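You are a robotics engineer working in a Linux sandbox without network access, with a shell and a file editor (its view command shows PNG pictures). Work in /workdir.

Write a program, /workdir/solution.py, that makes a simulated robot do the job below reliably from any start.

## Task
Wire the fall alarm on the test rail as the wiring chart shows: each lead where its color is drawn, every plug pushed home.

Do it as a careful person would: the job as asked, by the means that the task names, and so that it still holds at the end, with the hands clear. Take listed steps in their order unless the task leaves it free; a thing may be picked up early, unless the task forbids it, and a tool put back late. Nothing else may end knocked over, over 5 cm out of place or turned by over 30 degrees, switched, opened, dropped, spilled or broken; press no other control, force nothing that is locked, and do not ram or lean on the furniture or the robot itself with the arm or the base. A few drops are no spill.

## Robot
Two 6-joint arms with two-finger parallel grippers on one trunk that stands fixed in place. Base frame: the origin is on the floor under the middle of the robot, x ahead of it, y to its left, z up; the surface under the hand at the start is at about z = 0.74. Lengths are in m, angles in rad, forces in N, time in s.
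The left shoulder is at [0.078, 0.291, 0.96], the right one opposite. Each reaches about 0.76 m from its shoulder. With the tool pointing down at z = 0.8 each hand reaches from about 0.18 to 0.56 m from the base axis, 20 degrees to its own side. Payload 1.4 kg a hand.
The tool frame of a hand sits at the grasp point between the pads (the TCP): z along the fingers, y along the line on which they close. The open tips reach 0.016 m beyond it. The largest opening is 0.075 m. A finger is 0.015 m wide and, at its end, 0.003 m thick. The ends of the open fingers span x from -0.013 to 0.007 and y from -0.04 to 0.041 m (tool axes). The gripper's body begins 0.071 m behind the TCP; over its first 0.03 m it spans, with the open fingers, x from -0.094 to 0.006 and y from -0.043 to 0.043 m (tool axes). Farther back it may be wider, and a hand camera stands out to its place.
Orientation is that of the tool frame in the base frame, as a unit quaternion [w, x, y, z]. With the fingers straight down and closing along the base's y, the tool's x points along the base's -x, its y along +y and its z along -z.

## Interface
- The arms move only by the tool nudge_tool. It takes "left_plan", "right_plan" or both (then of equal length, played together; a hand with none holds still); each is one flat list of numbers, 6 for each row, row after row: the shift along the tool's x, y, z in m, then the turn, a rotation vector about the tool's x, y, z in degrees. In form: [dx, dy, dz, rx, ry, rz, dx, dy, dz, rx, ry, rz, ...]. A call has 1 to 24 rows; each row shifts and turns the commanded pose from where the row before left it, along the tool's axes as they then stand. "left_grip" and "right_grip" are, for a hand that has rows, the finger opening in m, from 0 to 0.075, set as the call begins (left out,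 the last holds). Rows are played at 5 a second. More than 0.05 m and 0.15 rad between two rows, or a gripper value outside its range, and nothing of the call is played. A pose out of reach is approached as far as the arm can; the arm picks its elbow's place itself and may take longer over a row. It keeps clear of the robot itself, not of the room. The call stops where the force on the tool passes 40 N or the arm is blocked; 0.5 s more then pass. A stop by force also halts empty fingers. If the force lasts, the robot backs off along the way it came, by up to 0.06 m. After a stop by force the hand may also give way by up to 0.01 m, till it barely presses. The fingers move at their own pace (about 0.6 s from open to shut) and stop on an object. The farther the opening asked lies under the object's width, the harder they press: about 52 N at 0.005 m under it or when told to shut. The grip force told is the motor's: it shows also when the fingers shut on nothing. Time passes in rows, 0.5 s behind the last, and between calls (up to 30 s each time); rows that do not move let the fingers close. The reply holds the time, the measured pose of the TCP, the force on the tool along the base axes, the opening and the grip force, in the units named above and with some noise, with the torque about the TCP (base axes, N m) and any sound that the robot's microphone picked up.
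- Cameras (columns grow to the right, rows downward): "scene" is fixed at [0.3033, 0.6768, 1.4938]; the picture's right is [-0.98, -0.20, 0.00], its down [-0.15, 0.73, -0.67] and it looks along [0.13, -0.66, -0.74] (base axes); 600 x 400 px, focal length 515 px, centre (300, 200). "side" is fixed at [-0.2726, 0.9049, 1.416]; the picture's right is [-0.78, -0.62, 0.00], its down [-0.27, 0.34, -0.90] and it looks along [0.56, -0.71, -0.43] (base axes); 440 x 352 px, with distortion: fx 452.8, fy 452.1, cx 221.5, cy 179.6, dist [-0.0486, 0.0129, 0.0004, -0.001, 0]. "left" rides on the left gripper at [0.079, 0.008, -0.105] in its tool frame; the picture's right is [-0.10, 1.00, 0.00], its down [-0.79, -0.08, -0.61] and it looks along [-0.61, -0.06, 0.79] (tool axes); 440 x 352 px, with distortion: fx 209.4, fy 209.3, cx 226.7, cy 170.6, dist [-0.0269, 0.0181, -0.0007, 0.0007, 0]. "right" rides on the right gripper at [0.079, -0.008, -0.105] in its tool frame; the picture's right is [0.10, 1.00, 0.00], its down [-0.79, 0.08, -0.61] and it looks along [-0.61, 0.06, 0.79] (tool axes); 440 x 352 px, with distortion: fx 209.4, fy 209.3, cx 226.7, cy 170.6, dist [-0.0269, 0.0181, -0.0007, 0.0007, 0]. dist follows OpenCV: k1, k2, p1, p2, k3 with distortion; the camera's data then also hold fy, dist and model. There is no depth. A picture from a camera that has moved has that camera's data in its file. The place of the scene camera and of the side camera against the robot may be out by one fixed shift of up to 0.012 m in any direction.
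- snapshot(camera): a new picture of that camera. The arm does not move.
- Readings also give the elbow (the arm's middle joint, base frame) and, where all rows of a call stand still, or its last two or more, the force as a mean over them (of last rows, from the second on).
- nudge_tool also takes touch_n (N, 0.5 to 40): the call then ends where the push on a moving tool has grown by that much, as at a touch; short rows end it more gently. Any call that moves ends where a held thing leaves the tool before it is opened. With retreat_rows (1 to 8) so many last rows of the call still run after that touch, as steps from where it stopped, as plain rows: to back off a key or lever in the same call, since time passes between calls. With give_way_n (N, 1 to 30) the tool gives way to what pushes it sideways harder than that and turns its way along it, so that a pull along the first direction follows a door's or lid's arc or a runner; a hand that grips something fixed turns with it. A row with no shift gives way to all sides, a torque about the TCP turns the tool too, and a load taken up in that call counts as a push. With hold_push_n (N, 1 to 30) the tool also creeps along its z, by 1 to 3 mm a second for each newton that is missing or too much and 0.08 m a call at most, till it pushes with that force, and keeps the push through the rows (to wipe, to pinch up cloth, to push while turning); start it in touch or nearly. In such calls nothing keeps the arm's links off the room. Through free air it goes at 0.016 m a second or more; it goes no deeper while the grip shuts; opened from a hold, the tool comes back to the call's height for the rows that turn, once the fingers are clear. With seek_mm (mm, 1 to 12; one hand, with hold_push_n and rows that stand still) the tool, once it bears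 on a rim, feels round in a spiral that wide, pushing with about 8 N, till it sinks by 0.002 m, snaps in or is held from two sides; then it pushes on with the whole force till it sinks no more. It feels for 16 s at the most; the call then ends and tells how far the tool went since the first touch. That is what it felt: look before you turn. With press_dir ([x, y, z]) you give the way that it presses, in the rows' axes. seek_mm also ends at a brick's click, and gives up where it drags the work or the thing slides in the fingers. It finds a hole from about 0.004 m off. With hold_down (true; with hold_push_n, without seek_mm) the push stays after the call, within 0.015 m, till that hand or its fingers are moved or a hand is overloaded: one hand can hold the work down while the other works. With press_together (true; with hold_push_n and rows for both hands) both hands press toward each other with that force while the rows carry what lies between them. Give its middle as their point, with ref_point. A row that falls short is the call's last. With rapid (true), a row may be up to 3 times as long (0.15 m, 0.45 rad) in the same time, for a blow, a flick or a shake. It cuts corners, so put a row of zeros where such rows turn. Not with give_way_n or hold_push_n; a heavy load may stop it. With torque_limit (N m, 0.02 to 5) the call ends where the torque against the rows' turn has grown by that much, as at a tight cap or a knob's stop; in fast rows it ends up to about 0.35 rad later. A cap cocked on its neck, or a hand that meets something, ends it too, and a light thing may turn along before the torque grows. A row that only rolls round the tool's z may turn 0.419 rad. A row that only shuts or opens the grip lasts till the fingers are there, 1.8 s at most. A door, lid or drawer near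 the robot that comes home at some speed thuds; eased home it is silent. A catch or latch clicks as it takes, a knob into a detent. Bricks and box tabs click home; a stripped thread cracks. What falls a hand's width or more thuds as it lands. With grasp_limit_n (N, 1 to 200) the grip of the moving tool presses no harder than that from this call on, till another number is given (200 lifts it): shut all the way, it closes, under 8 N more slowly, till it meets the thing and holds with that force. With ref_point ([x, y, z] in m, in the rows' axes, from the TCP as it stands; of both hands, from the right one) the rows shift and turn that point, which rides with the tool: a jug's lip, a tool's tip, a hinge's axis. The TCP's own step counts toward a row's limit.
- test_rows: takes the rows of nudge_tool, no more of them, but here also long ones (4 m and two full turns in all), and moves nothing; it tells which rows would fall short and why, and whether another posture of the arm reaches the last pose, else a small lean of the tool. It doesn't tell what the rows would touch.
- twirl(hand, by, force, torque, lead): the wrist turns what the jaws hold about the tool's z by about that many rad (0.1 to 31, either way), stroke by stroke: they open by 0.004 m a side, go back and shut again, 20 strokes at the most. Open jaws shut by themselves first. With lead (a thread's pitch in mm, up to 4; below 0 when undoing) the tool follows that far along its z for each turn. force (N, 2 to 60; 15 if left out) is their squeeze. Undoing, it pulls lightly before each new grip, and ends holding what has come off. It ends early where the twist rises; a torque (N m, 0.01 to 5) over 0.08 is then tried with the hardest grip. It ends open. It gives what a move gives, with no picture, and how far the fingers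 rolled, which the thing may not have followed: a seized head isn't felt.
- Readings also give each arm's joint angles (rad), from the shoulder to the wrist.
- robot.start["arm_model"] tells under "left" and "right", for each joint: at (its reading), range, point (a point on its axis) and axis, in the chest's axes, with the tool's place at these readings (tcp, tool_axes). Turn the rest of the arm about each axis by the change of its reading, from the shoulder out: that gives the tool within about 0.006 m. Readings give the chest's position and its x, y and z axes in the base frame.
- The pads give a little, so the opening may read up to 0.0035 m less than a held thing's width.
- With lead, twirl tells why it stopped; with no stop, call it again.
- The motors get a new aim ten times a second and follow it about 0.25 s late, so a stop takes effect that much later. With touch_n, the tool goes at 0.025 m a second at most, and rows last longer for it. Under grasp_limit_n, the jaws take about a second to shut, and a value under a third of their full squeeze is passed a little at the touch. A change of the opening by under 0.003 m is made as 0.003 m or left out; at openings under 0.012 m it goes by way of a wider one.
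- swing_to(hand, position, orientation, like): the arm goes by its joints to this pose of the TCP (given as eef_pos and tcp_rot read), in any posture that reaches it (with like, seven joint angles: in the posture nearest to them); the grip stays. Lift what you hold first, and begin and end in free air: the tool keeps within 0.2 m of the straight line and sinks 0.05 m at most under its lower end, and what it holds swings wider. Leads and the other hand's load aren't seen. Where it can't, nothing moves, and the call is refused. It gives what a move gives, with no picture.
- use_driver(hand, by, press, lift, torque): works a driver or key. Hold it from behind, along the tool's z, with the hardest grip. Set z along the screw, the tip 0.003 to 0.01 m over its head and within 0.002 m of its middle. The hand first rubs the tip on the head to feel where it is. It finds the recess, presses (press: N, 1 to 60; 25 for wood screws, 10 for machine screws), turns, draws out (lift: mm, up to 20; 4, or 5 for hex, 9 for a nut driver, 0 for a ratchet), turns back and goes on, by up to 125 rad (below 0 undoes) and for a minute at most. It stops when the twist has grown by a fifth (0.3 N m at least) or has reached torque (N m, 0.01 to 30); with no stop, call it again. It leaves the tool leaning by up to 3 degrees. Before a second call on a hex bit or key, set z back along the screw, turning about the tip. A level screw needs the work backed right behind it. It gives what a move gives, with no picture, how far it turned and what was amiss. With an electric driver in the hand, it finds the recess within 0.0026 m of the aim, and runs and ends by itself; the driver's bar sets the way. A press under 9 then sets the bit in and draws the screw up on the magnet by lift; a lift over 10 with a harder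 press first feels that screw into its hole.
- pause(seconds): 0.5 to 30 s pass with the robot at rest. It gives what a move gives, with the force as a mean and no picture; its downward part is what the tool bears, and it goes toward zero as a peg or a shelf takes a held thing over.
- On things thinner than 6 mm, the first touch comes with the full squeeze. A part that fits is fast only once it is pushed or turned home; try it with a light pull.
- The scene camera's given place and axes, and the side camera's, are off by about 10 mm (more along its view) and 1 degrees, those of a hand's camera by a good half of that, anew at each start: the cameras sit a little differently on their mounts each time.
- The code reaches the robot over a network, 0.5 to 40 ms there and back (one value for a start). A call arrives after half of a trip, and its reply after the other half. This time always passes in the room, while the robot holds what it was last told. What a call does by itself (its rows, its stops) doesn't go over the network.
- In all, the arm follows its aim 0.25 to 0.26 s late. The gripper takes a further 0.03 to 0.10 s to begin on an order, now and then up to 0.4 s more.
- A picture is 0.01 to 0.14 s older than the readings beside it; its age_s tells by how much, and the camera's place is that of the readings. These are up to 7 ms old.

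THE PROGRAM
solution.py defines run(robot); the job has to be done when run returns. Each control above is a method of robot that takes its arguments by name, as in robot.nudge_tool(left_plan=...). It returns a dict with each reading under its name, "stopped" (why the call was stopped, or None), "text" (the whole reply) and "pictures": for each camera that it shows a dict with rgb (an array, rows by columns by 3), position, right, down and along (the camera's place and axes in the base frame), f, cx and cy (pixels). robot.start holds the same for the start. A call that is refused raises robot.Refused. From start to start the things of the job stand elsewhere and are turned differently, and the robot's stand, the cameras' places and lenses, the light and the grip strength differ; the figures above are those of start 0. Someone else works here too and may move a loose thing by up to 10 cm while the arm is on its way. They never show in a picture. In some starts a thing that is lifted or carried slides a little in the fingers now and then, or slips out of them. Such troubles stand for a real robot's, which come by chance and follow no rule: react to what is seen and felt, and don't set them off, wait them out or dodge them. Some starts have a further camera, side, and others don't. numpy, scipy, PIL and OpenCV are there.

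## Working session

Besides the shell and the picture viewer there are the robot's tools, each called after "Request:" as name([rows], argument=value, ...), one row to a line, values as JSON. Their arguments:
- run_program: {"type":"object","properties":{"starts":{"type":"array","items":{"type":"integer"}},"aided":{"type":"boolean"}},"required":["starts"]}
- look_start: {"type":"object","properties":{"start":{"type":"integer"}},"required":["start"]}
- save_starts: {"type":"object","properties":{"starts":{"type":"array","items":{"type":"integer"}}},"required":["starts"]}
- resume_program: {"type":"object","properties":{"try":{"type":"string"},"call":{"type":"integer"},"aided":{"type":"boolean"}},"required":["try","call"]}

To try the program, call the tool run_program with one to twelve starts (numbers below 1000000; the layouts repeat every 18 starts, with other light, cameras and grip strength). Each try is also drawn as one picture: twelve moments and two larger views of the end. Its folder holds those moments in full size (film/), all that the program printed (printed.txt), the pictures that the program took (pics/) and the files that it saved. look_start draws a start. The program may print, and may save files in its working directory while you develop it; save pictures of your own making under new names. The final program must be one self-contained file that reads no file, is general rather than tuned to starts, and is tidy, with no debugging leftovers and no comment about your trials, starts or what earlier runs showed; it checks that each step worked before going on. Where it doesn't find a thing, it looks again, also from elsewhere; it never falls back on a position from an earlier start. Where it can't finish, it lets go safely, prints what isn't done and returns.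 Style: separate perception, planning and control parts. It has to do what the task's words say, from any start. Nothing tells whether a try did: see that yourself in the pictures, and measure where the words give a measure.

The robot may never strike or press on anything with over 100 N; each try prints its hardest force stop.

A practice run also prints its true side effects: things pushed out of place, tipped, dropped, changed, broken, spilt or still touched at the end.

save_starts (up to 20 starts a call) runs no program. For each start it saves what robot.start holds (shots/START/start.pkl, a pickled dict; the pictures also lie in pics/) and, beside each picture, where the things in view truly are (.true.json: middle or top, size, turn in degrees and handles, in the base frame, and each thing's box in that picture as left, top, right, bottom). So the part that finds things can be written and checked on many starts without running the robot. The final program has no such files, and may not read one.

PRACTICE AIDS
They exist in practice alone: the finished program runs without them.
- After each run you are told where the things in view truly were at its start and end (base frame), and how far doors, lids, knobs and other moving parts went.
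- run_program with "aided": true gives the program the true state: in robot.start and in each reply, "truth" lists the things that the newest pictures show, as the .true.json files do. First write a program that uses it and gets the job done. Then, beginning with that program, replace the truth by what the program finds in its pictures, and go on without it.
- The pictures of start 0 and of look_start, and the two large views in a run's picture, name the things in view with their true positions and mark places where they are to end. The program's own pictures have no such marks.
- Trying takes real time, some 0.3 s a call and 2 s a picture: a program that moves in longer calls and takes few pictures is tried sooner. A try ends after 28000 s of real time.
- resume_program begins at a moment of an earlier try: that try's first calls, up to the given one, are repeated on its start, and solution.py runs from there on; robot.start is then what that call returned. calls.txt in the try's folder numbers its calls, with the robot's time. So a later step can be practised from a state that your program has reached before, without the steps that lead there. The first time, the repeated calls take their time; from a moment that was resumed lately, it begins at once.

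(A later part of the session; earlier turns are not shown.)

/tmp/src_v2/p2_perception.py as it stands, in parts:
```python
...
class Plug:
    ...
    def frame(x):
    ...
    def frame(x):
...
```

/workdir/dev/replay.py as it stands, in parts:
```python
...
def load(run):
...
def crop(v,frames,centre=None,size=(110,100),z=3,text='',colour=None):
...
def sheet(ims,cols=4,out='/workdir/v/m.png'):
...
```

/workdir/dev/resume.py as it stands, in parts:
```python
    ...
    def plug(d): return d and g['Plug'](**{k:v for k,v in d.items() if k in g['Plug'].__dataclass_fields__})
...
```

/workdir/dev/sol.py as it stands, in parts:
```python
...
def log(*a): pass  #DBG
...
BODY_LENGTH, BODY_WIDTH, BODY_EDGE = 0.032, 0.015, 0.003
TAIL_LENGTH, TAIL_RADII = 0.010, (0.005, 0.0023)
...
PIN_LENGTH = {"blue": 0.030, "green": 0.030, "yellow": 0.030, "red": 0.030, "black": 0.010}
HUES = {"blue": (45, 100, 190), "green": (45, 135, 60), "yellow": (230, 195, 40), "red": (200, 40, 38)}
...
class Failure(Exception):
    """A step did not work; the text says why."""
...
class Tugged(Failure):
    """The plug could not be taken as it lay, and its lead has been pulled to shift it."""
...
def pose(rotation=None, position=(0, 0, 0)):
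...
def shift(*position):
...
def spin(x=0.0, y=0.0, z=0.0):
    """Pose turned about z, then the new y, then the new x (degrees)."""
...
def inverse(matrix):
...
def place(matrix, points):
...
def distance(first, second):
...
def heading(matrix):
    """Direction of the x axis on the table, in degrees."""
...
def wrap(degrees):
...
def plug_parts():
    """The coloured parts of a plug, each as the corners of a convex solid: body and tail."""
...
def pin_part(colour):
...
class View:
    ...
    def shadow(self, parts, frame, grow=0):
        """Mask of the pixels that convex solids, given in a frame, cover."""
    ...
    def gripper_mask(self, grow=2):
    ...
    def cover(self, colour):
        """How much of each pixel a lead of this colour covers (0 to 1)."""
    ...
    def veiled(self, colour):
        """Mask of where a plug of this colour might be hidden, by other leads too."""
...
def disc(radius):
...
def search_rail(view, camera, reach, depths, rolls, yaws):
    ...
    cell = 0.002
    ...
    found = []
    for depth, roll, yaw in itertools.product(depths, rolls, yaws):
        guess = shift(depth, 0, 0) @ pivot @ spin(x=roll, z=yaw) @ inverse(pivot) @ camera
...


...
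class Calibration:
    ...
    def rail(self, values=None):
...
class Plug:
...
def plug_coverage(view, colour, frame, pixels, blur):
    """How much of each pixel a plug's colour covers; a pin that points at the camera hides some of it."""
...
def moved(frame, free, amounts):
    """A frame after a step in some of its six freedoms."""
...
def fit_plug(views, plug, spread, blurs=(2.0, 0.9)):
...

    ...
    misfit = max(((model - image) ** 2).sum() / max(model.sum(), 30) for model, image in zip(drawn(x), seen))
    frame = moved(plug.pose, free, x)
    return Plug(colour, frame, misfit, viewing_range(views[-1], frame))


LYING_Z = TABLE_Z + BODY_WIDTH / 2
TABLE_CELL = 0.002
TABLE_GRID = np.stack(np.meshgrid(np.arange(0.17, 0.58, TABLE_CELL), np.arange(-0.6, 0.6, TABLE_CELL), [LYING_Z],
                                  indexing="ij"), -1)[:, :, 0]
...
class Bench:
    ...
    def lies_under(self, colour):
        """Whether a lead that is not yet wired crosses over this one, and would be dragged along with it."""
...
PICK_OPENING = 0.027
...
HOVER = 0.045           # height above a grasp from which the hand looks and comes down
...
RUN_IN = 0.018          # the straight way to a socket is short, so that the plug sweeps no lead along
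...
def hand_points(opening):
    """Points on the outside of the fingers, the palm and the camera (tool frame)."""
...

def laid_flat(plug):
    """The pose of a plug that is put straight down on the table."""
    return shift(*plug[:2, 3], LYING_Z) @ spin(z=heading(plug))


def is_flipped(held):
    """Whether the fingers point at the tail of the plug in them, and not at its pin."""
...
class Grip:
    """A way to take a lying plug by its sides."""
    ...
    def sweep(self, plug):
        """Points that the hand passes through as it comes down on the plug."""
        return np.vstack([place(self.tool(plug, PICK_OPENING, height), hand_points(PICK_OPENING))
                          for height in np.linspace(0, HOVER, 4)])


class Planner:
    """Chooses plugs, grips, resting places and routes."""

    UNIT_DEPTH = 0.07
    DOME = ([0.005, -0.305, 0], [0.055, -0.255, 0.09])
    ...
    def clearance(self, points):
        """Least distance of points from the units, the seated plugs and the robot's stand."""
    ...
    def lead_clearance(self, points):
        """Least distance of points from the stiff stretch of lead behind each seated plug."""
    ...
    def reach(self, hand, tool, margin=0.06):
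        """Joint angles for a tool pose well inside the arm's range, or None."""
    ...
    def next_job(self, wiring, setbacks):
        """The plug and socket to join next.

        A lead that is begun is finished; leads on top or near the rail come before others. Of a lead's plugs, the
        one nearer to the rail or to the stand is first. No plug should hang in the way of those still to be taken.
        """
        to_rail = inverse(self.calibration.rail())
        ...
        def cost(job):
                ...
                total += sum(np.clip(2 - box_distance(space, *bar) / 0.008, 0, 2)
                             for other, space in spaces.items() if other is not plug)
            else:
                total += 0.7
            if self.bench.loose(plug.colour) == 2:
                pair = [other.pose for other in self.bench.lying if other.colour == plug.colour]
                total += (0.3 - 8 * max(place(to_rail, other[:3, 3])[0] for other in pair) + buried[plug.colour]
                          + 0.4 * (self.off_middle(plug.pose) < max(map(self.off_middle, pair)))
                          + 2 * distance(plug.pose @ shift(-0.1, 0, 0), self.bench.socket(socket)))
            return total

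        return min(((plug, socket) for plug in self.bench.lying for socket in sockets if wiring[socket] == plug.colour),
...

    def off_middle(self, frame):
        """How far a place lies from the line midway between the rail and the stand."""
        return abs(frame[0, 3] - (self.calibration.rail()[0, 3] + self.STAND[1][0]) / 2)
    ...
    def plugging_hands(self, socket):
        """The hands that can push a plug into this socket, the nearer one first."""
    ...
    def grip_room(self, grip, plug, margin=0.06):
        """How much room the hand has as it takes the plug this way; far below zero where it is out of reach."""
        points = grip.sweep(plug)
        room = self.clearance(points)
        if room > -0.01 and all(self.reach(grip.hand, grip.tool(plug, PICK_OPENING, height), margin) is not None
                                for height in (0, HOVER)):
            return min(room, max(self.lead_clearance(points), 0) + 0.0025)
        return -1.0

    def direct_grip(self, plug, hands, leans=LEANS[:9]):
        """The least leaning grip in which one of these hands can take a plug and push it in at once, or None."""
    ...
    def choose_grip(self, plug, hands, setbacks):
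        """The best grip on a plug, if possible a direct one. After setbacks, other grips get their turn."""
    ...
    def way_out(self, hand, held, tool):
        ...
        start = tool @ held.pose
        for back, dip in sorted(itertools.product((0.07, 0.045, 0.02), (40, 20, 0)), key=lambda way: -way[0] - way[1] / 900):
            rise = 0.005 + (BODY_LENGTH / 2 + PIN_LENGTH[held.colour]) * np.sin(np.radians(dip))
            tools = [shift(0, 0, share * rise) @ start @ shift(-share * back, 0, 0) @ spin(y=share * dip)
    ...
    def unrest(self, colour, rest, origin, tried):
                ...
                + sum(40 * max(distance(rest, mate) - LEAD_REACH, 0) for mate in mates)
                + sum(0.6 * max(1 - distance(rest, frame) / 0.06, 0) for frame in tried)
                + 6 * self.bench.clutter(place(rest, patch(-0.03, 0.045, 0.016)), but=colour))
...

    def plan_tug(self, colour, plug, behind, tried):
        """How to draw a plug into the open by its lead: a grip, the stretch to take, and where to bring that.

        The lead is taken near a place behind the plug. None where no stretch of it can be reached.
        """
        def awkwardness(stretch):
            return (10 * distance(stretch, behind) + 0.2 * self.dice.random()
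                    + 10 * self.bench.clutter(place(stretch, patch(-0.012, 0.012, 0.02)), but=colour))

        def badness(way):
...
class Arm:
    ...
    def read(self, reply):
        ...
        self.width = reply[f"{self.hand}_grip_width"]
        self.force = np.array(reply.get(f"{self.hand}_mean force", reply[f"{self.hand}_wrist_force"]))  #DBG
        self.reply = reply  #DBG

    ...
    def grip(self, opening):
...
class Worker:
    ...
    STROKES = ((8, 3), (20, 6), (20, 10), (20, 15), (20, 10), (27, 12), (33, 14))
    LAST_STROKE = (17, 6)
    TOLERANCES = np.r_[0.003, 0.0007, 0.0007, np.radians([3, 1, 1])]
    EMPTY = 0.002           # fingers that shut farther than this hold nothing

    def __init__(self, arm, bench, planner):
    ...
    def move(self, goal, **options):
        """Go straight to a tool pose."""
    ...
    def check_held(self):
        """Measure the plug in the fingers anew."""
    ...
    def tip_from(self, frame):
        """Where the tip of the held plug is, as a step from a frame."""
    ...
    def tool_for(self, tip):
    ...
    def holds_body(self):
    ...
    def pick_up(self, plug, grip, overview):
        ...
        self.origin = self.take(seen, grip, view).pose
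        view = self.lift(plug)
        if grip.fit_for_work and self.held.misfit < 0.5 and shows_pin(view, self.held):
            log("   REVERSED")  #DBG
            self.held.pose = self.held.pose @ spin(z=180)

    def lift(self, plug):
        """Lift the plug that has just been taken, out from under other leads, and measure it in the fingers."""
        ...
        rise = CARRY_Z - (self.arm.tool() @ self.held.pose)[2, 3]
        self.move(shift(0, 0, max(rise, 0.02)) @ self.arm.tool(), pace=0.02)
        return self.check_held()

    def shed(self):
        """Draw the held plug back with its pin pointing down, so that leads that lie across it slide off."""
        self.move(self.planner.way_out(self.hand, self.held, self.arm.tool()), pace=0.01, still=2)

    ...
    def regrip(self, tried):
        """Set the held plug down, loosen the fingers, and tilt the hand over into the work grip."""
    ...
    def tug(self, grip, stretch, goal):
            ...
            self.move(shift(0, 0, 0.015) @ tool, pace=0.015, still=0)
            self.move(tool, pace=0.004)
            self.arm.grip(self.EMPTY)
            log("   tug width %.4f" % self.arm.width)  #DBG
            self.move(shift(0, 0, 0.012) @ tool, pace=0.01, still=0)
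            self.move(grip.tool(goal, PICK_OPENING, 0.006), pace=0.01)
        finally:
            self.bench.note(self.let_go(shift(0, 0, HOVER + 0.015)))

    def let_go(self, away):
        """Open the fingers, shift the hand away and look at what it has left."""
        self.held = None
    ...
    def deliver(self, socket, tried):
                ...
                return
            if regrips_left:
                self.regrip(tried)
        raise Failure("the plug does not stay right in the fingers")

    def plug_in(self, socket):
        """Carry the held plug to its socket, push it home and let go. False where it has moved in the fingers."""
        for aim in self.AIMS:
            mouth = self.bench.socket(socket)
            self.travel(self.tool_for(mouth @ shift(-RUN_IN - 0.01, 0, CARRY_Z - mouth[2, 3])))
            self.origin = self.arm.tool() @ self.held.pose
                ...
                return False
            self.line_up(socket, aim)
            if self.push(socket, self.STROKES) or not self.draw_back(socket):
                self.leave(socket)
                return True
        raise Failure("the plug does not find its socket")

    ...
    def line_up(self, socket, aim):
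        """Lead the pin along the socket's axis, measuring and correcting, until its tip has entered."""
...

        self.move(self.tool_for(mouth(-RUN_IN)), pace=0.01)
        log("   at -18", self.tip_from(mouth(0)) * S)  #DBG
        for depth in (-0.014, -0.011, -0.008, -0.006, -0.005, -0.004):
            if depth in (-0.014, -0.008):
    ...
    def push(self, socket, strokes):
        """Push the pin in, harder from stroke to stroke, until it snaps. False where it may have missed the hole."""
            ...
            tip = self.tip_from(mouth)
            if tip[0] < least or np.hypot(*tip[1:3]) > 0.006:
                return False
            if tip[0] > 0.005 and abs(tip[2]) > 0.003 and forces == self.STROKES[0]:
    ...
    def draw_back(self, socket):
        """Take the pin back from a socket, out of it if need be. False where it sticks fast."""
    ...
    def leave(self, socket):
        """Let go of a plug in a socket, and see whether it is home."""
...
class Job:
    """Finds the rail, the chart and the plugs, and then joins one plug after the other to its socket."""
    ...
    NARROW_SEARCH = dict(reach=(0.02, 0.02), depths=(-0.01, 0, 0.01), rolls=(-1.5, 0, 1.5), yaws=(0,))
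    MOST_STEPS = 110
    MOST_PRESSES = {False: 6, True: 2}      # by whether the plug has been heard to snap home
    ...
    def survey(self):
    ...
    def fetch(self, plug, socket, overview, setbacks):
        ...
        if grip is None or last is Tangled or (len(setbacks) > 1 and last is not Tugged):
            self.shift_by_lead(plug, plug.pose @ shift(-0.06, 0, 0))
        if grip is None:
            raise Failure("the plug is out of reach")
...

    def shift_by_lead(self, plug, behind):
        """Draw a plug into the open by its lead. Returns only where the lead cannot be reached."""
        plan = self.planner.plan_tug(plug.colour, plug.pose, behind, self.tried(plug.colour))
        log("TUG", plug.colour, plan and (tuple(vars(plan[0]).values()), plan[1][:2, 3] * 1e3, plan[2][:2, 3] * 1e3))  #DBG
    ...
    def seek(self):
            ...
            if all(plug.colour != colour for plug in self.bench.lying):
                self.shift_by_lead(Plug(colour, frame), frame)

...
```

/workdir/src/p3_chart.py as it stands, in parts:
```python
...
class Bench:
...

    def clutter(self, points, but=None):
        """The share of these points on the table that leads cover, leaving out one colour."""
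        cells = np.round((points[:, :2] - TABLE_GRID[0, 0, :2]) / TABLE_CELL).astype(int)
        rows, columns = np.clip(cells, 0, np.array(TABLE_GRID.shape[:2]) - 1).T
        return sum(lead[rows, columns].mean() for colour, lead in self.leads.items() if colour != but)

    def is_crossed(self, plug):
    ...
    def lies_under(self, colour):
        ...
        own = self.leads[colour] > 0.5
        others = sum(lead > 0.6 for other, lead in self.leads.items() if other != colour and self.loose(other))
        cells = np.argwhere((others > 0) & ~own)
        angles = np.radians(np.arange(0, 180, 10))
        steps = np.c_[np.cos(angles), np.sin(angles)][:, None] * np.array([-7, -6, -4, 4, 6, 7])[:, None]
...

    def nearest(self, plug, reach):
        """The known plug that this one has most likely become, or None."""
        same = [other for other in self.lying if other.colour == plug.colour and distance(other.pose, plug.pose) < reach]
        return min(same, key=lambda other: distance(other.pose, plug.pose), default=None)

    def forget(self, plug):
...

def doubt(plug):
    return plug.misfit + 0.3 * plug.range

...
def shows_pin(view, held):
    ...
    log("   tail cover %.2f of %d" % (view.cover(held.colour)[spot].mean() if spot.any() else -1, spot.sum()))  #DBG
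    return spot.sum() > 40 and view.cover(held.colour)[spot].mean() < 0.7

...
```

```bash
cd /workdir; cat > /tmp/rev.py <<'EOF'
import sys; sys.path.insert(0,'/workdir/dev')
from sol import *; import sol; from replay import load,crop,sheet
ims=[]; n=0; allv=[]
for run in sys.argv[1:]:
    rec,view=load(run); prev=None
    for r in rec:
        held=r['held']
        if held is not None and prev is None and r.get('fits') and r['view']['opening']>0.012:
            v=view(r['view']); v.hidden=v.gripper_mask(2); frame,misfit=r['fits'][-1][1:3]; h=inverse(v.tool)@frame
            if not is_flipped(h) or h[0,0]<0:
                c=r['colour']
                spot=v.shadow([pin_part(c)],frame@spin(z=180))&v.shadow(plug_parts(),frame)
                spot=cv2.erode(spot.astype(np.uint8),disc(1)).astype(bool)&~v.veiled(c)
                cov=v.cover(c)[spot].mean() if spot.any() else -1; n+=1
                tilt=np.degrees(np.arcsin(h[2,0])); allv.append((tilt,spot.sum(),cov))
                if cov<0.93 or spot.sum()<=40: ims.append(crop(v,[frame],text='%s %d t%.0f n%d c%.2f m%.2f'%(run[-2:],v.index,tilt,spot.sum(),cov,misfit)))
        prev=held
print(n,len(ims),sum(a[0]<27 for a in allv)); sheet(ims[:30],5)
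EOF
python3 /tmp/rev.py 021_start28 021_start34 022_start51 022_start52 023_start63 023_start69 023_start70
```

```text
122 11 25
```

View /workdir/v/m.png

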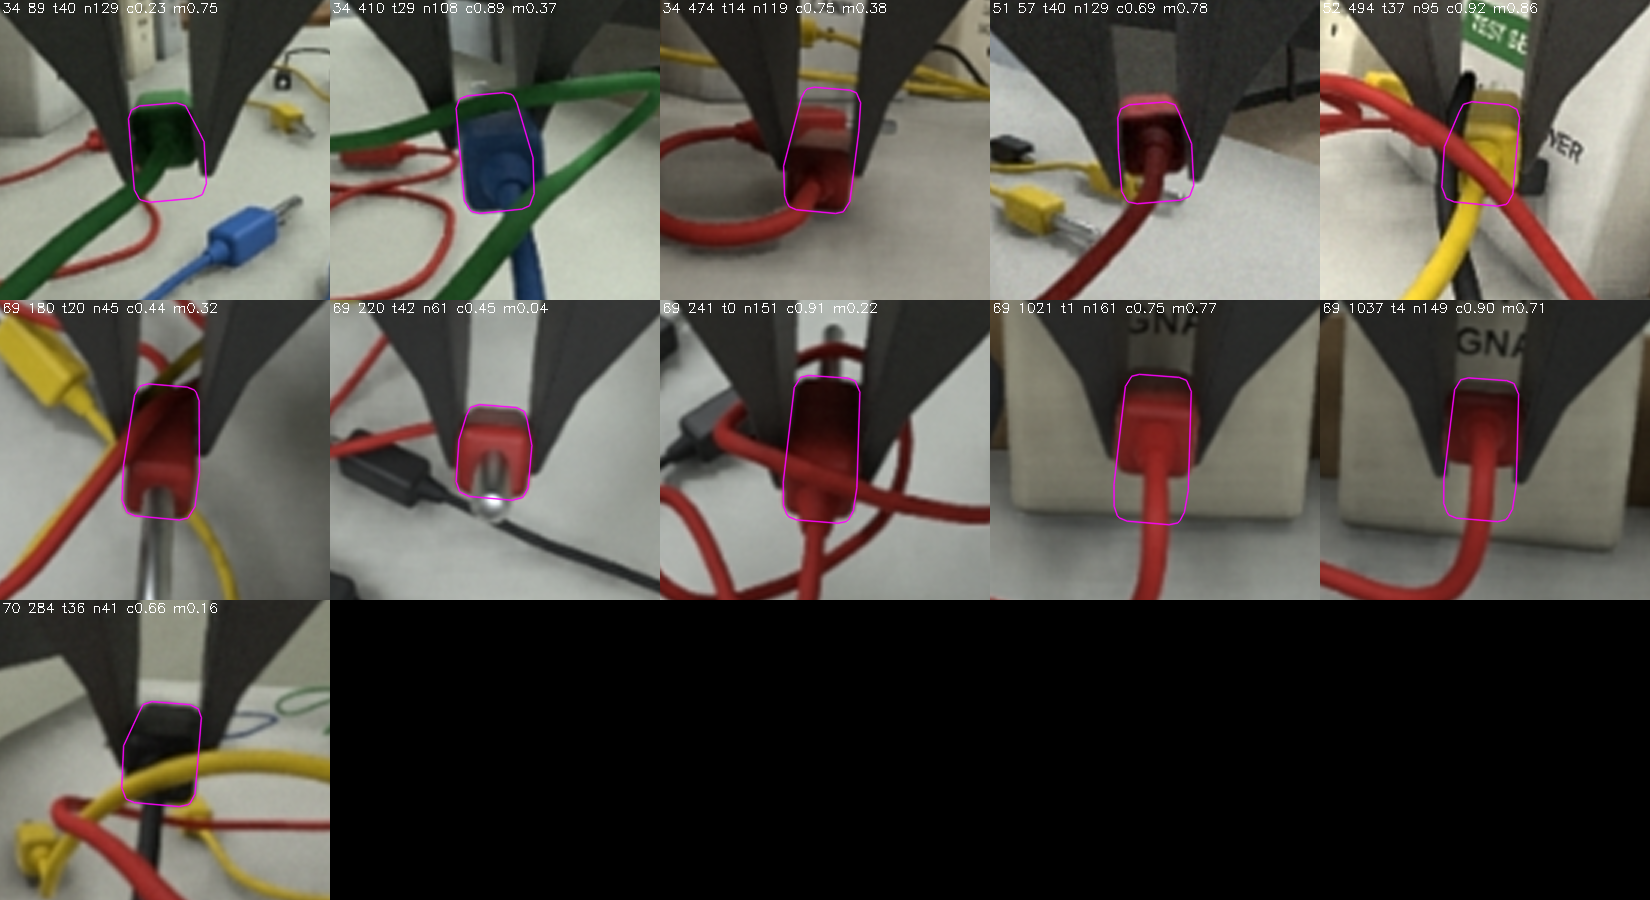

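```bash
cd /workdir; cp -r src /tmp/src_v6; python3 - <<'EOF'
def edit(p,pairs):
    s=open(p).read()
    for a,b in pairs:
        assert s.count(a)==1,(p,a,s.count(a))
        s=s.replace(a,b)
    open(p,'w').write(s)

edit('src/p3_chart.py',[
("return spot.sum() > 40 and view.cover(held.colour)[spot].mean() < 0.7","return held.misfit < 0.5 and spot.sum() > 30 and view.cover(held.colour)[spot].mean() < 0.6"),
('''        others = sum(lead > 0.6 for other, lead in self.leads.items() if other != colour and self.loose(other))
        cells = np.argwhere((others > 0) & ~own)
''','''        others = sum(without_specks(self.leads[other] > 0.6) for other in self.leads if self.loose(other))
        cells = np.argwhere((others > 0) & ~own)
'''),
('''    def nearest(self, plug, reach):
        """The known plug that this one has most likely become, or None."""
        same = [other for other in self.lying if other.colour == plug.colour and distance(other.pose, plug.pose) < reach]
        return min(same, key=lambda other: distance(other.pose, plug.pose), default=None)
''','''    def trail(self, plug):
        """Poses along the lead behind a plug, as far as it can be followed."""
        def fit_of(way):
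            return self.cover(plug.colour, place(way, patch(0.002, 0.016, 0))) - abs(wrap(heading(way) - course)) / 300

        trail = [laid_flat(plug.pose) @ spin(z=180) @ shift(BODY_LENGTH / 2 + TAIL_LENGTH, 0, 0)]
        for _ in range(15):
            course = heading(trail[-1])
            way = max((trail[-1] @ spin(z=angle) for angle in range(-40, 41, 5)), key=fit_of)
            if fit_of(way) < 0.25:
                break
            trail.append(way @ shift(0.008, 0, 0))
        return trail

    def nearest(self, plug, reach):
        """The known plug that this one has most likely become, or None."""
        gaps = {other: distance(other.pose, plug.pose) for other in self.lying if other.colour == plug.colour}
        return min((other for other in gaps if gaps[other] < reach), key=gaps.get, default=None)
'''),
('''    def clutter(self, points, but=None):
        """The share of these points on the table that leads cover, leaving out one colour."""
        cells = np.round((points[:, :2] - TABLE_GRID[0, 0, :2]) / TABLE_CELL).astype(int)
        rows, columns = np.clip(cells, 0, np.array(TABLE_GRID.shape[:2]) - 1).T
        return sum(lead[rows, columns].mean() for colour, lead in self.leads.items() if colour != but)
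''','''    def cover(self, colour, points):
        """The share of these points on the table that a lead covers."""
        cells = np.round((points[:, :2] - TABLE_GRID[0, 0, :2]) / TABLE_CELL).astype(int)
        rows, columns = np.clip(cells, 0, np.array(TABLE_GRID.shape[:2]) - 1).T
        return self.leads[colour][rows, columns].mean()

    def clutter(self, points, but=None):
        """The share of these points on the table that any leads cover, leaving out one colour."""
        return sum(self.cover(colour, points) for colour in self.leads if colour != but)
'''),
('''def doubt(plug):
''','''def without_specks(mask):
    _, labels, facts, _ = cv2.connectedComponentsWithStats(mask.astype(np.uint8))
    return mask & (facts[labels, cv2.CC_STAT_AREA] > 60)


def laid_flat(plug):
    """The pose of a plug that is put straight down on the table."""
    return shift(*plug[:2, 3], LYING_Z) @ spin(z=heading(plug))


def doubt(plug):
'''),
])

edit('src/p5_planning.py',[
('''def laid_flat(plug):
    """The pose of a plug that is put straight down on the table."""
    return shift(*plug[:2, 3], LYING_Z) @ spin(z=heading(plug))


''',''),
('''        return np.vstack([place(self.tool(plug, PICK_OPENING, height), hand_points(PICK_OPENING))
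                          for height in np.linspace(0, HOVER, 4)])
''','''        return np.vstack([place(self.tool(plug, PICK_OPENING, height), hand_points(PICK_OPENING))
                          for height in np.linspace(0, HOVER, 4)])

    def window(self, plug):
        """Points between the fingers, above the plug; a lead that runs there would be caught in the hand."""
        tool = self.tool(plug, PICK_OPENING)
        return place(tool, [[x, y, z] for x in (0, -0.012) for y in (-0.005, 0.005) for z in np.arange(-0.05, 0.01, 0.005)])
'''),
('''        points = grip.sweep(plug)
        room = self.clearance(points)
        if room > -0.01 and all(self.reach(grip.hand, grip.tool(plug, PICK_OPENING, height), margin) is not None
                                for height in (0, HOVER)):
            return min(room, max(self.lead_clearance(points), 0) + 0.0025)
        return -1.0
''','''        points, window = grip.sweep(plug), grip.window(plug)
        room = self.clearance(np.vstack([points, window]))
        tools = (grip.tool(plug, PICK_OPENING, height) for height in (0, HOVER))
        if (room > -0.01 and self.lead_clearance(window) > 0
                and all(self.reach(grip.hand, tool, margin) is not None for tool in tools)):
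            return min(room, max(self.lead_clearance(points), 0) + 0.0025)
        return -1.0
'''),
('''        A lead that is begun is finished; leads on top or near the rail come before others. Of a lead's plugs, the
        one nearer to the rail or to the stand is first. No plug should hang in the way of those still to be taken.
''','''        A lead that is begun is finished; leads on top or near the rail come before others. No plug should hang in
        the way of those still to be taken.
'''),
('''                             for other, space in spaces.items() if other is not plug)
''','''                             for other, space in spaces.items() if other.colour != plug.colour)
'''),
('''                pair = [other.pose for other in self.bench.lying if other.colour == plug.colour]
                total += (0.3 - 8 * max(place(to_rail, other[:3, 3])[0] for other in pair) + buried[plug.colour]
                          + 0.4 * (self.off_middle(plug.pose) < max(map(self.off_middle, pair)))
                          + 2 * distance(plug.pose @ shift(-0.1, 0, 0), self.bench.socket(socket)))
            return total
''','''                other, = (other for other in sockets if other != socket and wiring[other] == plug.colour)
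                total += buried[plug.colour] + self.cost_of_beginning(plug, socket, hands[other])
            return total
'''),
('''    def off_middle(self, frame):
''','''    def cost_of_beginning(self, plug, socket, later_hands):
        """How ill it suits to begin a lead with this plug and socket; its mate is then left to the later hands.

        The plug nearer to the rail goes first, unless its mate lies close to the stand. It goes to the socket on the
        side where the lead lies, so that the mate is left in the open, unless no hand could then take the mate.
        """
        pair = sorted((other for other in self.bench.lying if other.colour == plug.colour), key=lambda p: p.pose[0, 3])
        first = pair[0] if pair[0].pose[0, 3] < self.STAND[1][0] + 0.09 else pair[-1]
        mate = min((other for other in pair if other is not plug), key=doubt, default=plug)
        awkward = all(self.reach(hand, Grip(hand).tool(mate.pose, PICK_OPENING)) is None for hand in later_hands)
        return (0.3 - 8 * place(inverse(self.calibration.rail()), pair[-1].pose[:3, 3])[0] + 0.4 * (plug is not first)
                + 2 * distance(plug.pose @ shift(-0.1, 0, 0), self.bench.socket(socket)) + 0.6 * awkward)

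    def off_middle(self, frame):
'''),
('''        for back, dip in sorted(itertools.product((0.07, 0.045, 0.02), (40, 20, 0)), key=lambda way: -way[0] - way[1] / 900):
''','''        ways = itertools.product((0.07, 0.045, 0.02), (40, 20, 0))
        for back, dip in sorted(ways, key=lambda way: -way[0] - way[1] / 900):
'''),
("sum(0.6 * max(1 - distance(rest, frame) / 0.06, 0) for frame in tried)","sum(0.8 * max(1 - distance(rest, frame) / 0.05, 0) for frame in tried)"),
('''    def plan_tug(self, colour, plug, behind, tried):
        """How to draw a plug into the open by its lead: a grip, the stretch to take, and where to bring that.

        The lead is taken near a place behind the plug. None where no stretch of it can be reached.
        """
        def awkwardness(stretch):
            return (10 * distance(stretch, behind) + 0.2 * self.dice.random()
                    + 10 * self.bench.clutter(place(stretch, patch(-0.012, 0.012, 0.02)), but=colour))
''','''    def plan_tug(self, colour, plug, trail, tried):
        """How to draw a plug into the open by its lead: a grip, the stretch to take, and where to bring that.

        The lead is taken on the trail behind the plug, where it lies alone. None where it cannot be reached.
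        """
        def awkwardness(stretch):
            return (40 * min(distance(stretch, frame) for frame in trail) + 5 * distance(stretch, plug)
                    + 10 * self.bench.clutter(place(stretch, patch(-0.012, 0.012, 0.02))) + 0.2 * self.dice.random())
'''),
])

edit('src/p7_job.py',[
('''        view = self.lift(plug)
        if grip.fit_for_work and self.held.misfit < 0.5 and shows_pin(view, self.held):
            log("   REVERSED")  #DBG
            self.held.pose = self.held.pose @ spin(z=180)
''','''        self.lift(plug)
'''),
('''        self.move(shift(0, 0, max(rise, 0.02)) @ self.arm.tool(), pace=0.02)
        return self.check_held()
''','''        self.move(shift(0, 0, max(rise, 0.02)) @ self.arm.tool(), pace=0.02)
        view = self.check_held()
        if self.holds_body() and not is_flipped(self.held.pose) and shows_pin(view, self.held):
            log("   REVERSED")  #DBG
            self.held.pose = self.held.pose @ spin(z=180)
'''),
('''            self.move(tool, pace=0.004)
            self.arm.grip(self.EMPTY)
            log("   tug width %.4f" % self.arm.width)  #DBG
            self.move(shift(0, 0, 0.012) @ tool, pace=0.01, still=0)
''','''            self.pinch(tool)
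            self.move(shift(0, 0, 0.012) @ tool, pace=0.01, still=0)
'''),
('''    def let_go(self, away):
''','''    def pinch(self, tool):
        """Shut the fingers on a lead that lies on the table, reaching lower where they pass over it."""
        for lower in (0, 0.003):
            self.move(shift(0, 0, -lower) @ tool, pace=0.004, opening=PICK_OPENING)
            self.arm.grip(self.EMPTY / 2)
            log("   tug width %.4f" % self.arm.width)  #DBG
            if self.arm.width > self.EMPTY:
                return
        raise Failure("the fingers have missed the lead")

    def let_go(self, away):
'''),
('''            if regrips_left:
                self.regrip(tried)
''','''            if regrips_left:
                self.regrip(tried)
                tried = tried + [self.origin]
'''),
('''        for aim in self.AIMS:
            mouth = self.bench.socket(socket)
''','''        came_from = self.origin
        for misses, aim in enumerate(self.AIMS):
            mouth = self.bench.socket(socket)
'''),
('''            self.line_up(socket, aim)
            if self.push(socket, self.STROKES) or not self.draw_back(socket):
                self.leave(socket)
                return True
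''','''            self.move(self.tool_for(mouth @ shift(-RUN_IN, *aim)), pace=0.01)
            log("   at -18", self.tip_from(mouth) * S, self.arm.force)  #DBG
            if np.hypot(*self.arm.force[:2]) > self.MOST_PULLS[min(misses, 2)]:
                self.origin = came_from
                raise Failure("the lead is caught on something")
            self.line_up(socket, aim)
            if self.push(socket, self.STROKES) or not self.draw_back(socket):
                self.leave(socket)
                return True
'''),
('''        self.move(self.tool_for(mouth(-RUN_IN)), pace=0.01)
        log("   at -18", self.tip_from(mouth(0)) * S)  #DBG
        for depth''','''        for depth'''),
('''            if tip[0] < least or np.hypot(*tip[1:3]) > 0.006:
''','''            if tip[0] < least or np.hypot(*tip[1:3]) > np.clip(tip[0], 0.006, 0.0075):
'''),
('''    LAST_STROKE = (17, 6)
''','''    LAST_STROKE = (17, 6)
    MOST_PULLS = (14, 14, 7)    # how hard a lead may pull on the first tries to plug it in, and on the later ones (N)
'''),
('''            self.shift_by_lead(plug, plug.pose @ shift(-0.06, 0, 0))
''','''            self.shift_by_lead(plug, self.bench.trail(plug))
'''),
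('''    def shift_by_lead(self, plug, behind):
''','''    def shift_by_lead(self, plug, trail):
'''),
("self.planner.plan_tug(plug.colour, plug.pose, behind, self.tried(plug.colour))","self.planner.plan_tug(plug.colour, plug.pose, trail, self.tried(plug.colour))"),
("self.shift_by_lead(Plug(colour, frame), frame)","self.shift_by_lead(Plug(colour, frame), [frame])"),
("MOST_STEPS = 110","MOST_STEPS = 150"),
])
edit('src/p6_control.py',[
('''        self.force = np.array(reply.get(f"{self.hand}_mean force", reply[f"{self.hand}_wrist_force"]))  #DBG
''','''        self.force = np.array(reply.get(f"{self.hand}_mean force", reply[f"{self.hand}_wrist_force"]))
'''),
])
EOF
dev/build.sh dev; python3 dev/lint.py dev/sol.py | grep -v "unused local"; python3 - <<'EOF'
import pickle
L=pickle.load(open('/workdir/runs/023_start63/log.pkl','rb'))
print([k for k in L[321][2] if k not in('text','pictures')]); print({k:v for k,v in L[321][2].items() if 'force' in k})
for i,(n,kw,r) in enumerate(L):
    if n=='nudge_tool' and kw.get('right_grip')==0.002 : print(i,r['right_grip_width'],r['right_grasp_force'],r['stopped'],L[i+1][2]['right_grip_width'],L[i+1][2]['right_grasp_force'],L[i+2][2]['right_grip_width'])
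L=pickle.load(open('/workdir/runs/023_start69/log.pkl','rb'))
for i,(n,kw,r) in enumerate(L):
    if n=='nudge_tool' and kw.get('right_grip')==0.002 : print(i,r['right_grip_width'],r['right_grasp_force'],r['stopped'],L[i+1][2]['right_grip_width'],L[i+1][2]['right_grasp_force'],L[i+2][2]['right_grip_width'])
EOF
```

```text
attr? start 1523
attr? start 2026
attr? Refused 1561
attr? nudge_tool 1560
attr? start 2026
attr? snapshot 1636
long 671 122
long 1205 124
long 1597 121
['stopped', 'clock', 'left_eef_pos', 'left_tcp_rot', 'left_wrist_force', 'left_mean force', 'left_moment', 'left_grip_width', 'left_grasp_force', 'left_joint angles', 'left_elbow', 'right_eef_pos', 'right_tcp_rot', 'right_wrist_force', 'right_mean force', 'right_moment', 'right_grip_width', 'right_grasp_force', 'right_joint angles', 'right_elbow', "right joints allow a turn about the tool's z of", 'chest position', 'chest axes']
{'left_wrist_force': [-1.4, -0.3, -0.4], 'left_mean force': [-1.04, -0.88, -0.64], 'left_grasp_force': 0.0, 'right_wrist_force': [-3.0, 11.1, -0.7], 'right_mean force': [-2.2, 12.02, 0.11], 'right_grasp_force': 56.3}
105 0.0019 0.1 stopped in row 1 (right hand): the held thing left the tool; the commanded pose is now the measured one 0.0019 0.0 0.0019
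226 0.0033 11.3 None 0.0033 10.0 0.0033
276 0.0033 14.9 None 0.0033 14.7 0.0033
459 0.0022 52.9 None 0.0022 53.3 0.0023
701 0.0042 17.2 None 0.0042 17.1 0.0048
716 0.0037 11.5 None 0.0037 12.4 0.0037
731 0.0012 0.0 None 0.0013 0.1 0.0013
828 0.0023 0.6 None 0.0024 1.6 0.0022
839 0.0035 10.4 None 0.0035 10.3 0.0036
856 0.0032 10.8 None 0.0032 10.0 0.0012
893 0.0032 1.1 None 0.003 0.2 0.002
```

```bash
cd /workdir; python3 - <<'EOF'
def edit(p,pairs):
    s=open(p).read()
    for a,b in pairs:
        assert s.count(a)==1,(p,a,s.count(a))
        s=s.replace(a,b)
    open(p,'w').write(s)
edit('src/p7_job.py',[
('''            self.arm.grip(self.EMPTY / 2)
''','''            self.arm.grip(self.ON_LEAD)
'''),
('''            if self.arm.width > self.EMPTY:
                return
        raise Failure("the fingers have missed the lead")''','''            if self.arm.width > self.ON_LEAD + 0.001:
                return
        raise Failure("the fingers have missed the lead")'''),
('''    EMPTY = 0.002           # fingers that shut farther than this hold nothing
''','''    EMPTY = 0.002           # fingers that shut farther than this hold no plug
    ON_LEAD = 0.0015        # the opening that holds a lead lightly
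'''),
])
edit('src/p5_planning.py',[
('''        tool = self.tool(plug, PICK_OPENING)
        return place(tool, [[x, y, z] for x in (0, -0.012) for y in (-0.005, 0.005) for z in np.arange(-0.05, 0.01, 0.005)])
''','''        points = itertools.product((0, -0.012), (-0.005, 0.005), np.arange(-0.05, 0.01, 0.005))
        return place(self.tool(plug, PICK_OPENING), list(points))
''')])
EOF
dev/build.sh dev; sed -n '671p;1597p' dev/sol.py
cat > /tmp/cap.py <<'EOF'
import sys,pickle,types,copy,numpy as np
for run in sys.argv[1:]:
    L=pickle.load(open(f'/workdir/runs/{run}/log.pkl','rb'))
    src=open(f'/workdir/runs/{run}/solution.py').read().split('# ---- dev only')[0]
    m=types.ModuleType('old'); sys.modules['old']=m; exec(src,m.__dict__); out=[]
    class R:
        start=L[0][2]; Refused=RuntimeError; i=0
        def __getattr__(s,name):
            def f(**kw):
                R.i+=1; assert L[R.i][0]==name,(R.i,name); return L[R.i][2]
            return f
    old=m.Job.shift_by_lead
    def hook(s,plug,*a):
        c=s.calibration
        out.append(dict(i=R.i,plug=dict(vars(plug)),leads=copy.deepcopy(s.bench.leads),seated=dict(s.bench.seated),lying=[dict(vars(p)) for p in s.bench.lying],start=L[0][2],wiring=s.wiring,
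            cal={k:copy.deepcopy(getattr(c,k)) for k in ('state','covariance','mount','read_mount','last_joints')}))
        return old(s,plug,*a)
    m.Job.shift_by_lead=hook; m.print=lambda *a:0
    try: m.run(R())
    except (IndexError,AssertionError) as e: print('ended',R.i)
    pickle.dump(out,open(f'/tmp/tugs_{run[-2:]}.pkl','wb'))
EOF
(python3 /tmp/cap.py 023_start63 023_start70 &  python3 /tmp/cap.py 023_start69; wait)
```

```text
            return [plug_coverage(view, colour, moved(plug.pose, free, x), own, blur) for view, own in zip(views, pixels)]
        slope = np.vstack([np.cross(axes, frame[:3, 3] - points) @ frame[:3, :3], axes @ frame[:3, :3]]).reshape(2, 6, 3)
```

```bash
cd /workdir; cat > /tmp/tg.py <<'EOF'
import sys,pickle,time; sys.path.insert(0,'/workdir/dev')
from sol import *; import sol
tiles=[]
for r in ('63','70','69'):
    for st in pickle.load(open(f'/tmp/tugs_{r}.pkl','rb')):
        class R: start=st['start']; Refused=RuntimeError
        job=Job(R()); vars(job.calibration).update(st['cal']); B=job.bench; B.leads=st['leads']; B.seated=st['seated']; B.lying=[Plug(**d) for d in st['lying']]
        plug=Plug(**st['plug']); t=time.time(); trail=B.trail(plug); plan=job.planner.plan_tug(plug.colour,plug.pose,trail,[])
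        hands=job.planner.plugging_hands([s for s in range(10) if st['wiring'][s]==plug.colour and s not in B.seated][0])
        g=job.planner.choose_grip(plug,hands,[]); print(r,st['i'],len(trail),g and tuple(vars(g).values()),'%.1f'%(time.time()-t))
        im=np.zeros(TABLE_GRID.shape[:2]+(3,))+1
        for c,l in B.leads.items(): im=im*(1-l[...,None])+l[...,None]*np.array(HUES.get(c,(90,90,90)))/255
        z=2.4; im=cv2.resize((im[...,::-1]*255).astype(np.uint8),None,fx=z,fy=z,interpolation=cv2.INTER_LINEAR)
        px=lambda p: tuple(int(v) for v in (((p[:2]-TABLE_GRID[0,0,:2])/TABLE_CELL+.5)*z)[::-1])
        for f in trail: cv2.circle(im,px(f[:3,3]),2,(255,0,255),-1)
        cv2.arrowedLine(im,px(place(plug.pose,[-.016,0,0])),px(place(plug.pose,[.03,0,0])),(255,200,0),1)
        if plan: cv2.circle(im,px(plan[1][:3,3]),8,(0,0,0),1); cv2.arrowedLine(im,px(plan[1][:3,3]),px(plan[2][:3,3]),(0,0,0),1)
        c=px(plug.pose[:3,3]); im=cv2.getRectSubPix(im,(360,360),(c[0],min(c[1],300)))[::-1,::-1].copy(); cv2.putText(im,f"{r} {st['i']}",(5,15),0,.5,(0,0,0)); tiles.append(im)
tiles+=[tiles[0]*0]*(-len(tiles)%5)
cv2.imwrite('v/m.png',np.vstack([np.hstack(tiles[i:i+5]) for i in range(0,len(tiles),5)]))
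EOF
python3 /tmp/tg.py
```

```text
63 101 16 ('right', 40, 6, 0, 0.0) 0.1
63 222 14 ('right', 40, 0, 0, 0.0) 0.1
63 272 1 None 0.8
70 227 16 ('right', 0, 0, 0, 0.0) 0.1
70 485 16 ('right', 40, 0, 0, 0.0) 0.1
69 427 3 ('right', 0, 6, 0, 0.0) 0.5
69 455 4 ('right', 20, 0, 180, 0.0) 0.2
69 697 3 ('right', 20, 0, 180, 0.0) 0.5
69 712 5 ('right', 20, 0, 180, 0.0) 0.6
69 725 16 ('left', 0, 17, 0, 0.0) 0.3
69 817 4 ('right', 40, 0, 0, 0.0) 0.1
69 824 3 ('right', 40, 0, 0, 0.0) 0.1
69 835 3 ('right', 40, 0, 0, 0.0) 0.1
69 852 3 ('right', 40, 0, 0, 0.0) 0.1
69 889 3 ('right', 40, 0, 0, 0.0) 0.1
69 916 3 ('right', 40, 0, 0, 0.0) 0.4
```

View /workdir/v/m.png

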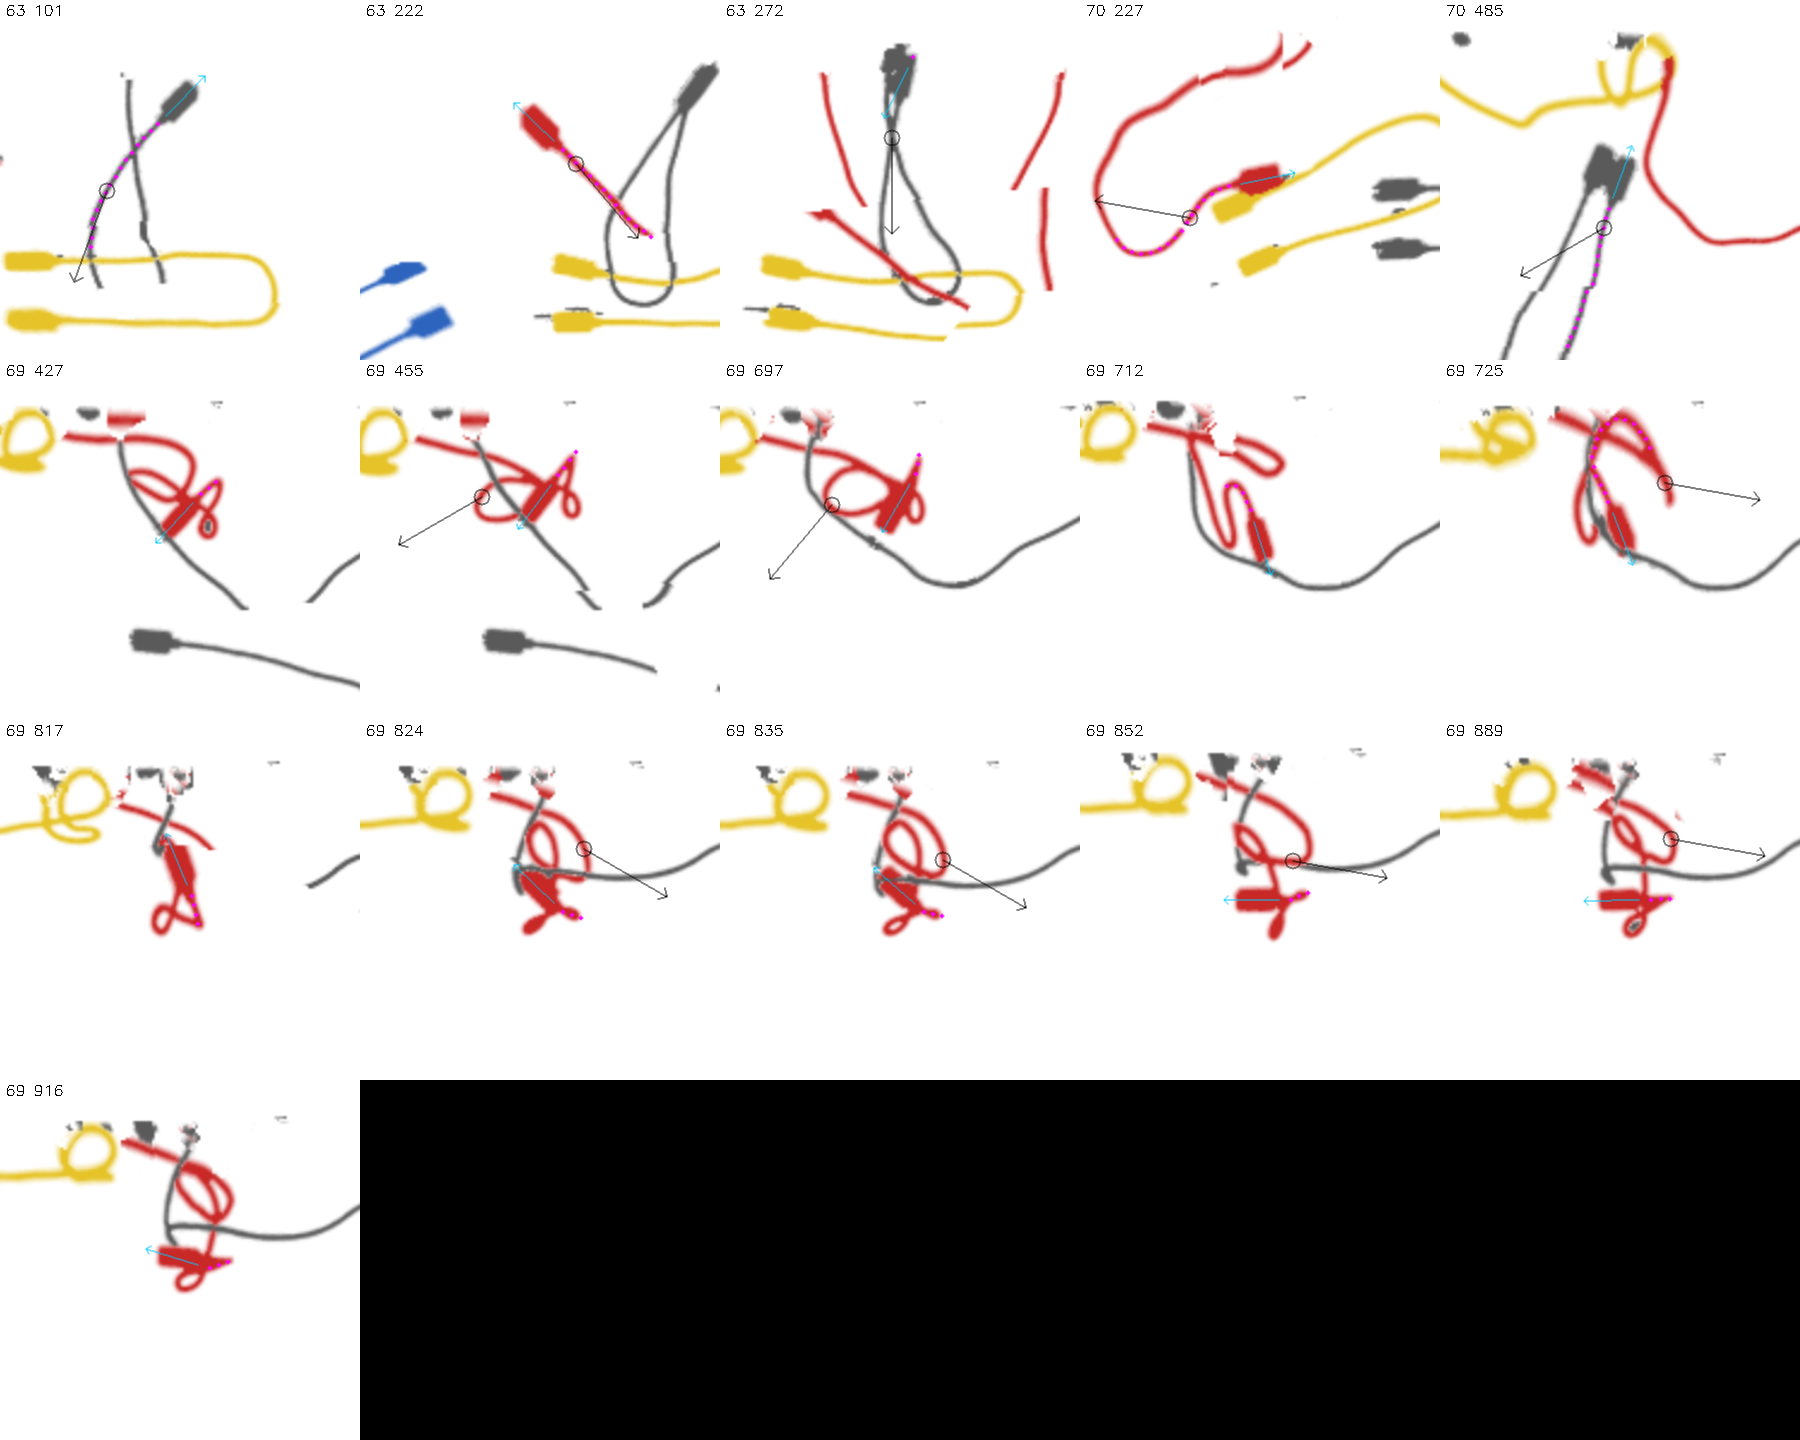

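```bash
cd /workdir; python3 - <<'EOF'
def edit(p,pairs):
    s=open(p).read()
    for a,b in pairs:
        assert s.count(a)==1,(p,a,s.count(a))
        s=s.replace(a,b)
    open(p,'w').write(s)
edit('src/p7_job.py',[
('''            self.move(grip.tool(goal, PICK_OPENING, 0.006), pace=0.01)
        finally:
''','''            self.move(grip.tool(goal, PICK_OPENING, 0.006), pace=0.01)
        except Failure as failure:
            raise Tugged(failure) from failure
        finally:
'''),
])
edit('src/p2_perception.py',[
('''            return [plug_coverage(view, colour, moved(plug.pose, free, x), own, blur) for view, own in zip(views, pixels)]
''','''            frame = moved(plug.pose, free, x)
            return [plug_coverage(view, colour, frame, own, blur) for view, own in zip(views, pixels)]
''')])
edit('src/p6_control.py',[
('''        slope = np.vstack([np.cross(axes, frame[:3, 3] - points) @ frame[:3, :3], axes @ frame[:3, :3]]).reshape(2, 6, 3)
        slope = np.hstack(slope).T / tolerances[:, None]
''','''        slope = np.hstack([np.cross(axes, frame[:3, 3] - points) @ frame[:3, :3], axes @ frame[:3, :3]])
        slope = slope.T / tolerances[:, None]
''')])
EOF
dev/build.sh dev; cat > /tmp/first.py <<'EOF'
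import sys,pickle,time,numpy as np
sys.path.insert(0,'/workdir/dev')
import sol; from sol import *
for run_ in sys.argv[1:]:
    L=pickle.load(open(f'runs/{run_}/log.pkl','rb'))
    class R:
        start=L[0][2]; Refused=RuntimeError; i=0
        def __getattr__(s,name):
            def f(**kw):
                R.i+=1; assert L[R.i][0]==name,(R.i,name); return L[R.i][2]
            return f
    job=Job(R()); job.survey(); B=job.bench; out=[]
    under=[c for c in PIN_LENGTH if B.lies_under(c)]
    while B.lying and len(B.seated)<10:
        p,s=job.planner.next_job(job.wiring,job.setbacks); q=place(inverse(job.calibration.rail()),p.pose[:3,3])*1e3
        out.append('%s%d(%.0f,%.0f)%s'%(p.colour,s,q[0],heading(p.pose),'' if job.planner.direct_grip(p.pose,job.planner.plugging_hands(s)) else '*'))
        B.lying=[o for o in B.lying if o.colour!=p.colour]; B.leads[p.colour]*=0
        for k in range(10):
            if job.wiring[k]==p.colour: B.seated[k]=p.colour
    print(int(run_[-2:])%18,under,' '.join(out),flush=True); del L
EOF
(python3 /tmp/first.py 022_start51 022_start52 021_start28 019_start29 019_start30 019_start31 > /tmp/o1 & python3 /tmp/first.py 019_start32 019_start35 023_start63 023_start69 023_start70 017_start22 017_start23 > /tmp/o2 2>&1; wait); cat /tmp/o1 /tmp/o2
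```

```text
15 ['blue', 'green', 'black'] green1(-34,-85) red8(-58,-122)* yellow5(-168,100) black7(-144,99) blue2(-172,-126)*
16 ['black'] green1(-23,-101)* blue0(-164,-113) yellow4(-166,114) black9(-152,92) red6(-56,-110)*
10 [] green1(-34,-89) black9(-73,106) red8(-39,-121)* blue2(-157,-96) yellow5(-240,94)
11 ['yellow'] green1(-73,-104) blue2(-112,-102) black9(-144,95) red6(-44,-97)* yellow5(-134,102)
12 [] red6(-43,-91) black9(-29,118)* yellow5(-70,81) green1(-30,-112)* blue2(-233,-76)
13 ['green', 'black'] red6(-29,-82) yellow5(-157,103) black9(-87,100) green1(-35,-113)* blue2(-138,-126)*
14 [] green1(-32,-91) black9(-30,83) red6(-28,-83) yellow5(-136,84) blue2(-160,-97)
17 ['blue', 'yellow'] black9(-93,72) green3(-79,-98) blue2(-144,-123) red8(-27,-89)* yellow5(-127,97)
9 [] black9(-48,84) green1(-38,-80) red6(-58,-61) yellow5(-183,92) blue2(-190,-65)
15 ['blue', 'green', 'black'] green3(-35,-83) red8(-59,-122)* yellow5(-169,100) black7(-144,99) blue2(-172,-125)
16 ['black'] green1(-25,-101)* yellow4(-166,114) black9(-152,92) blue0(-164,-112) red6(-55,-109)*
4 ['yellow', 'red', 'black'] green1(-44,-70) blue2(-65,-101) red6(-77,-97) black9(-38,55) yellow5(-127,101)
5 [] black9(-47,98) green1(-95,-96) red6(-26,-86) blue2(-114,-94) yellow5(-172,75)
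```

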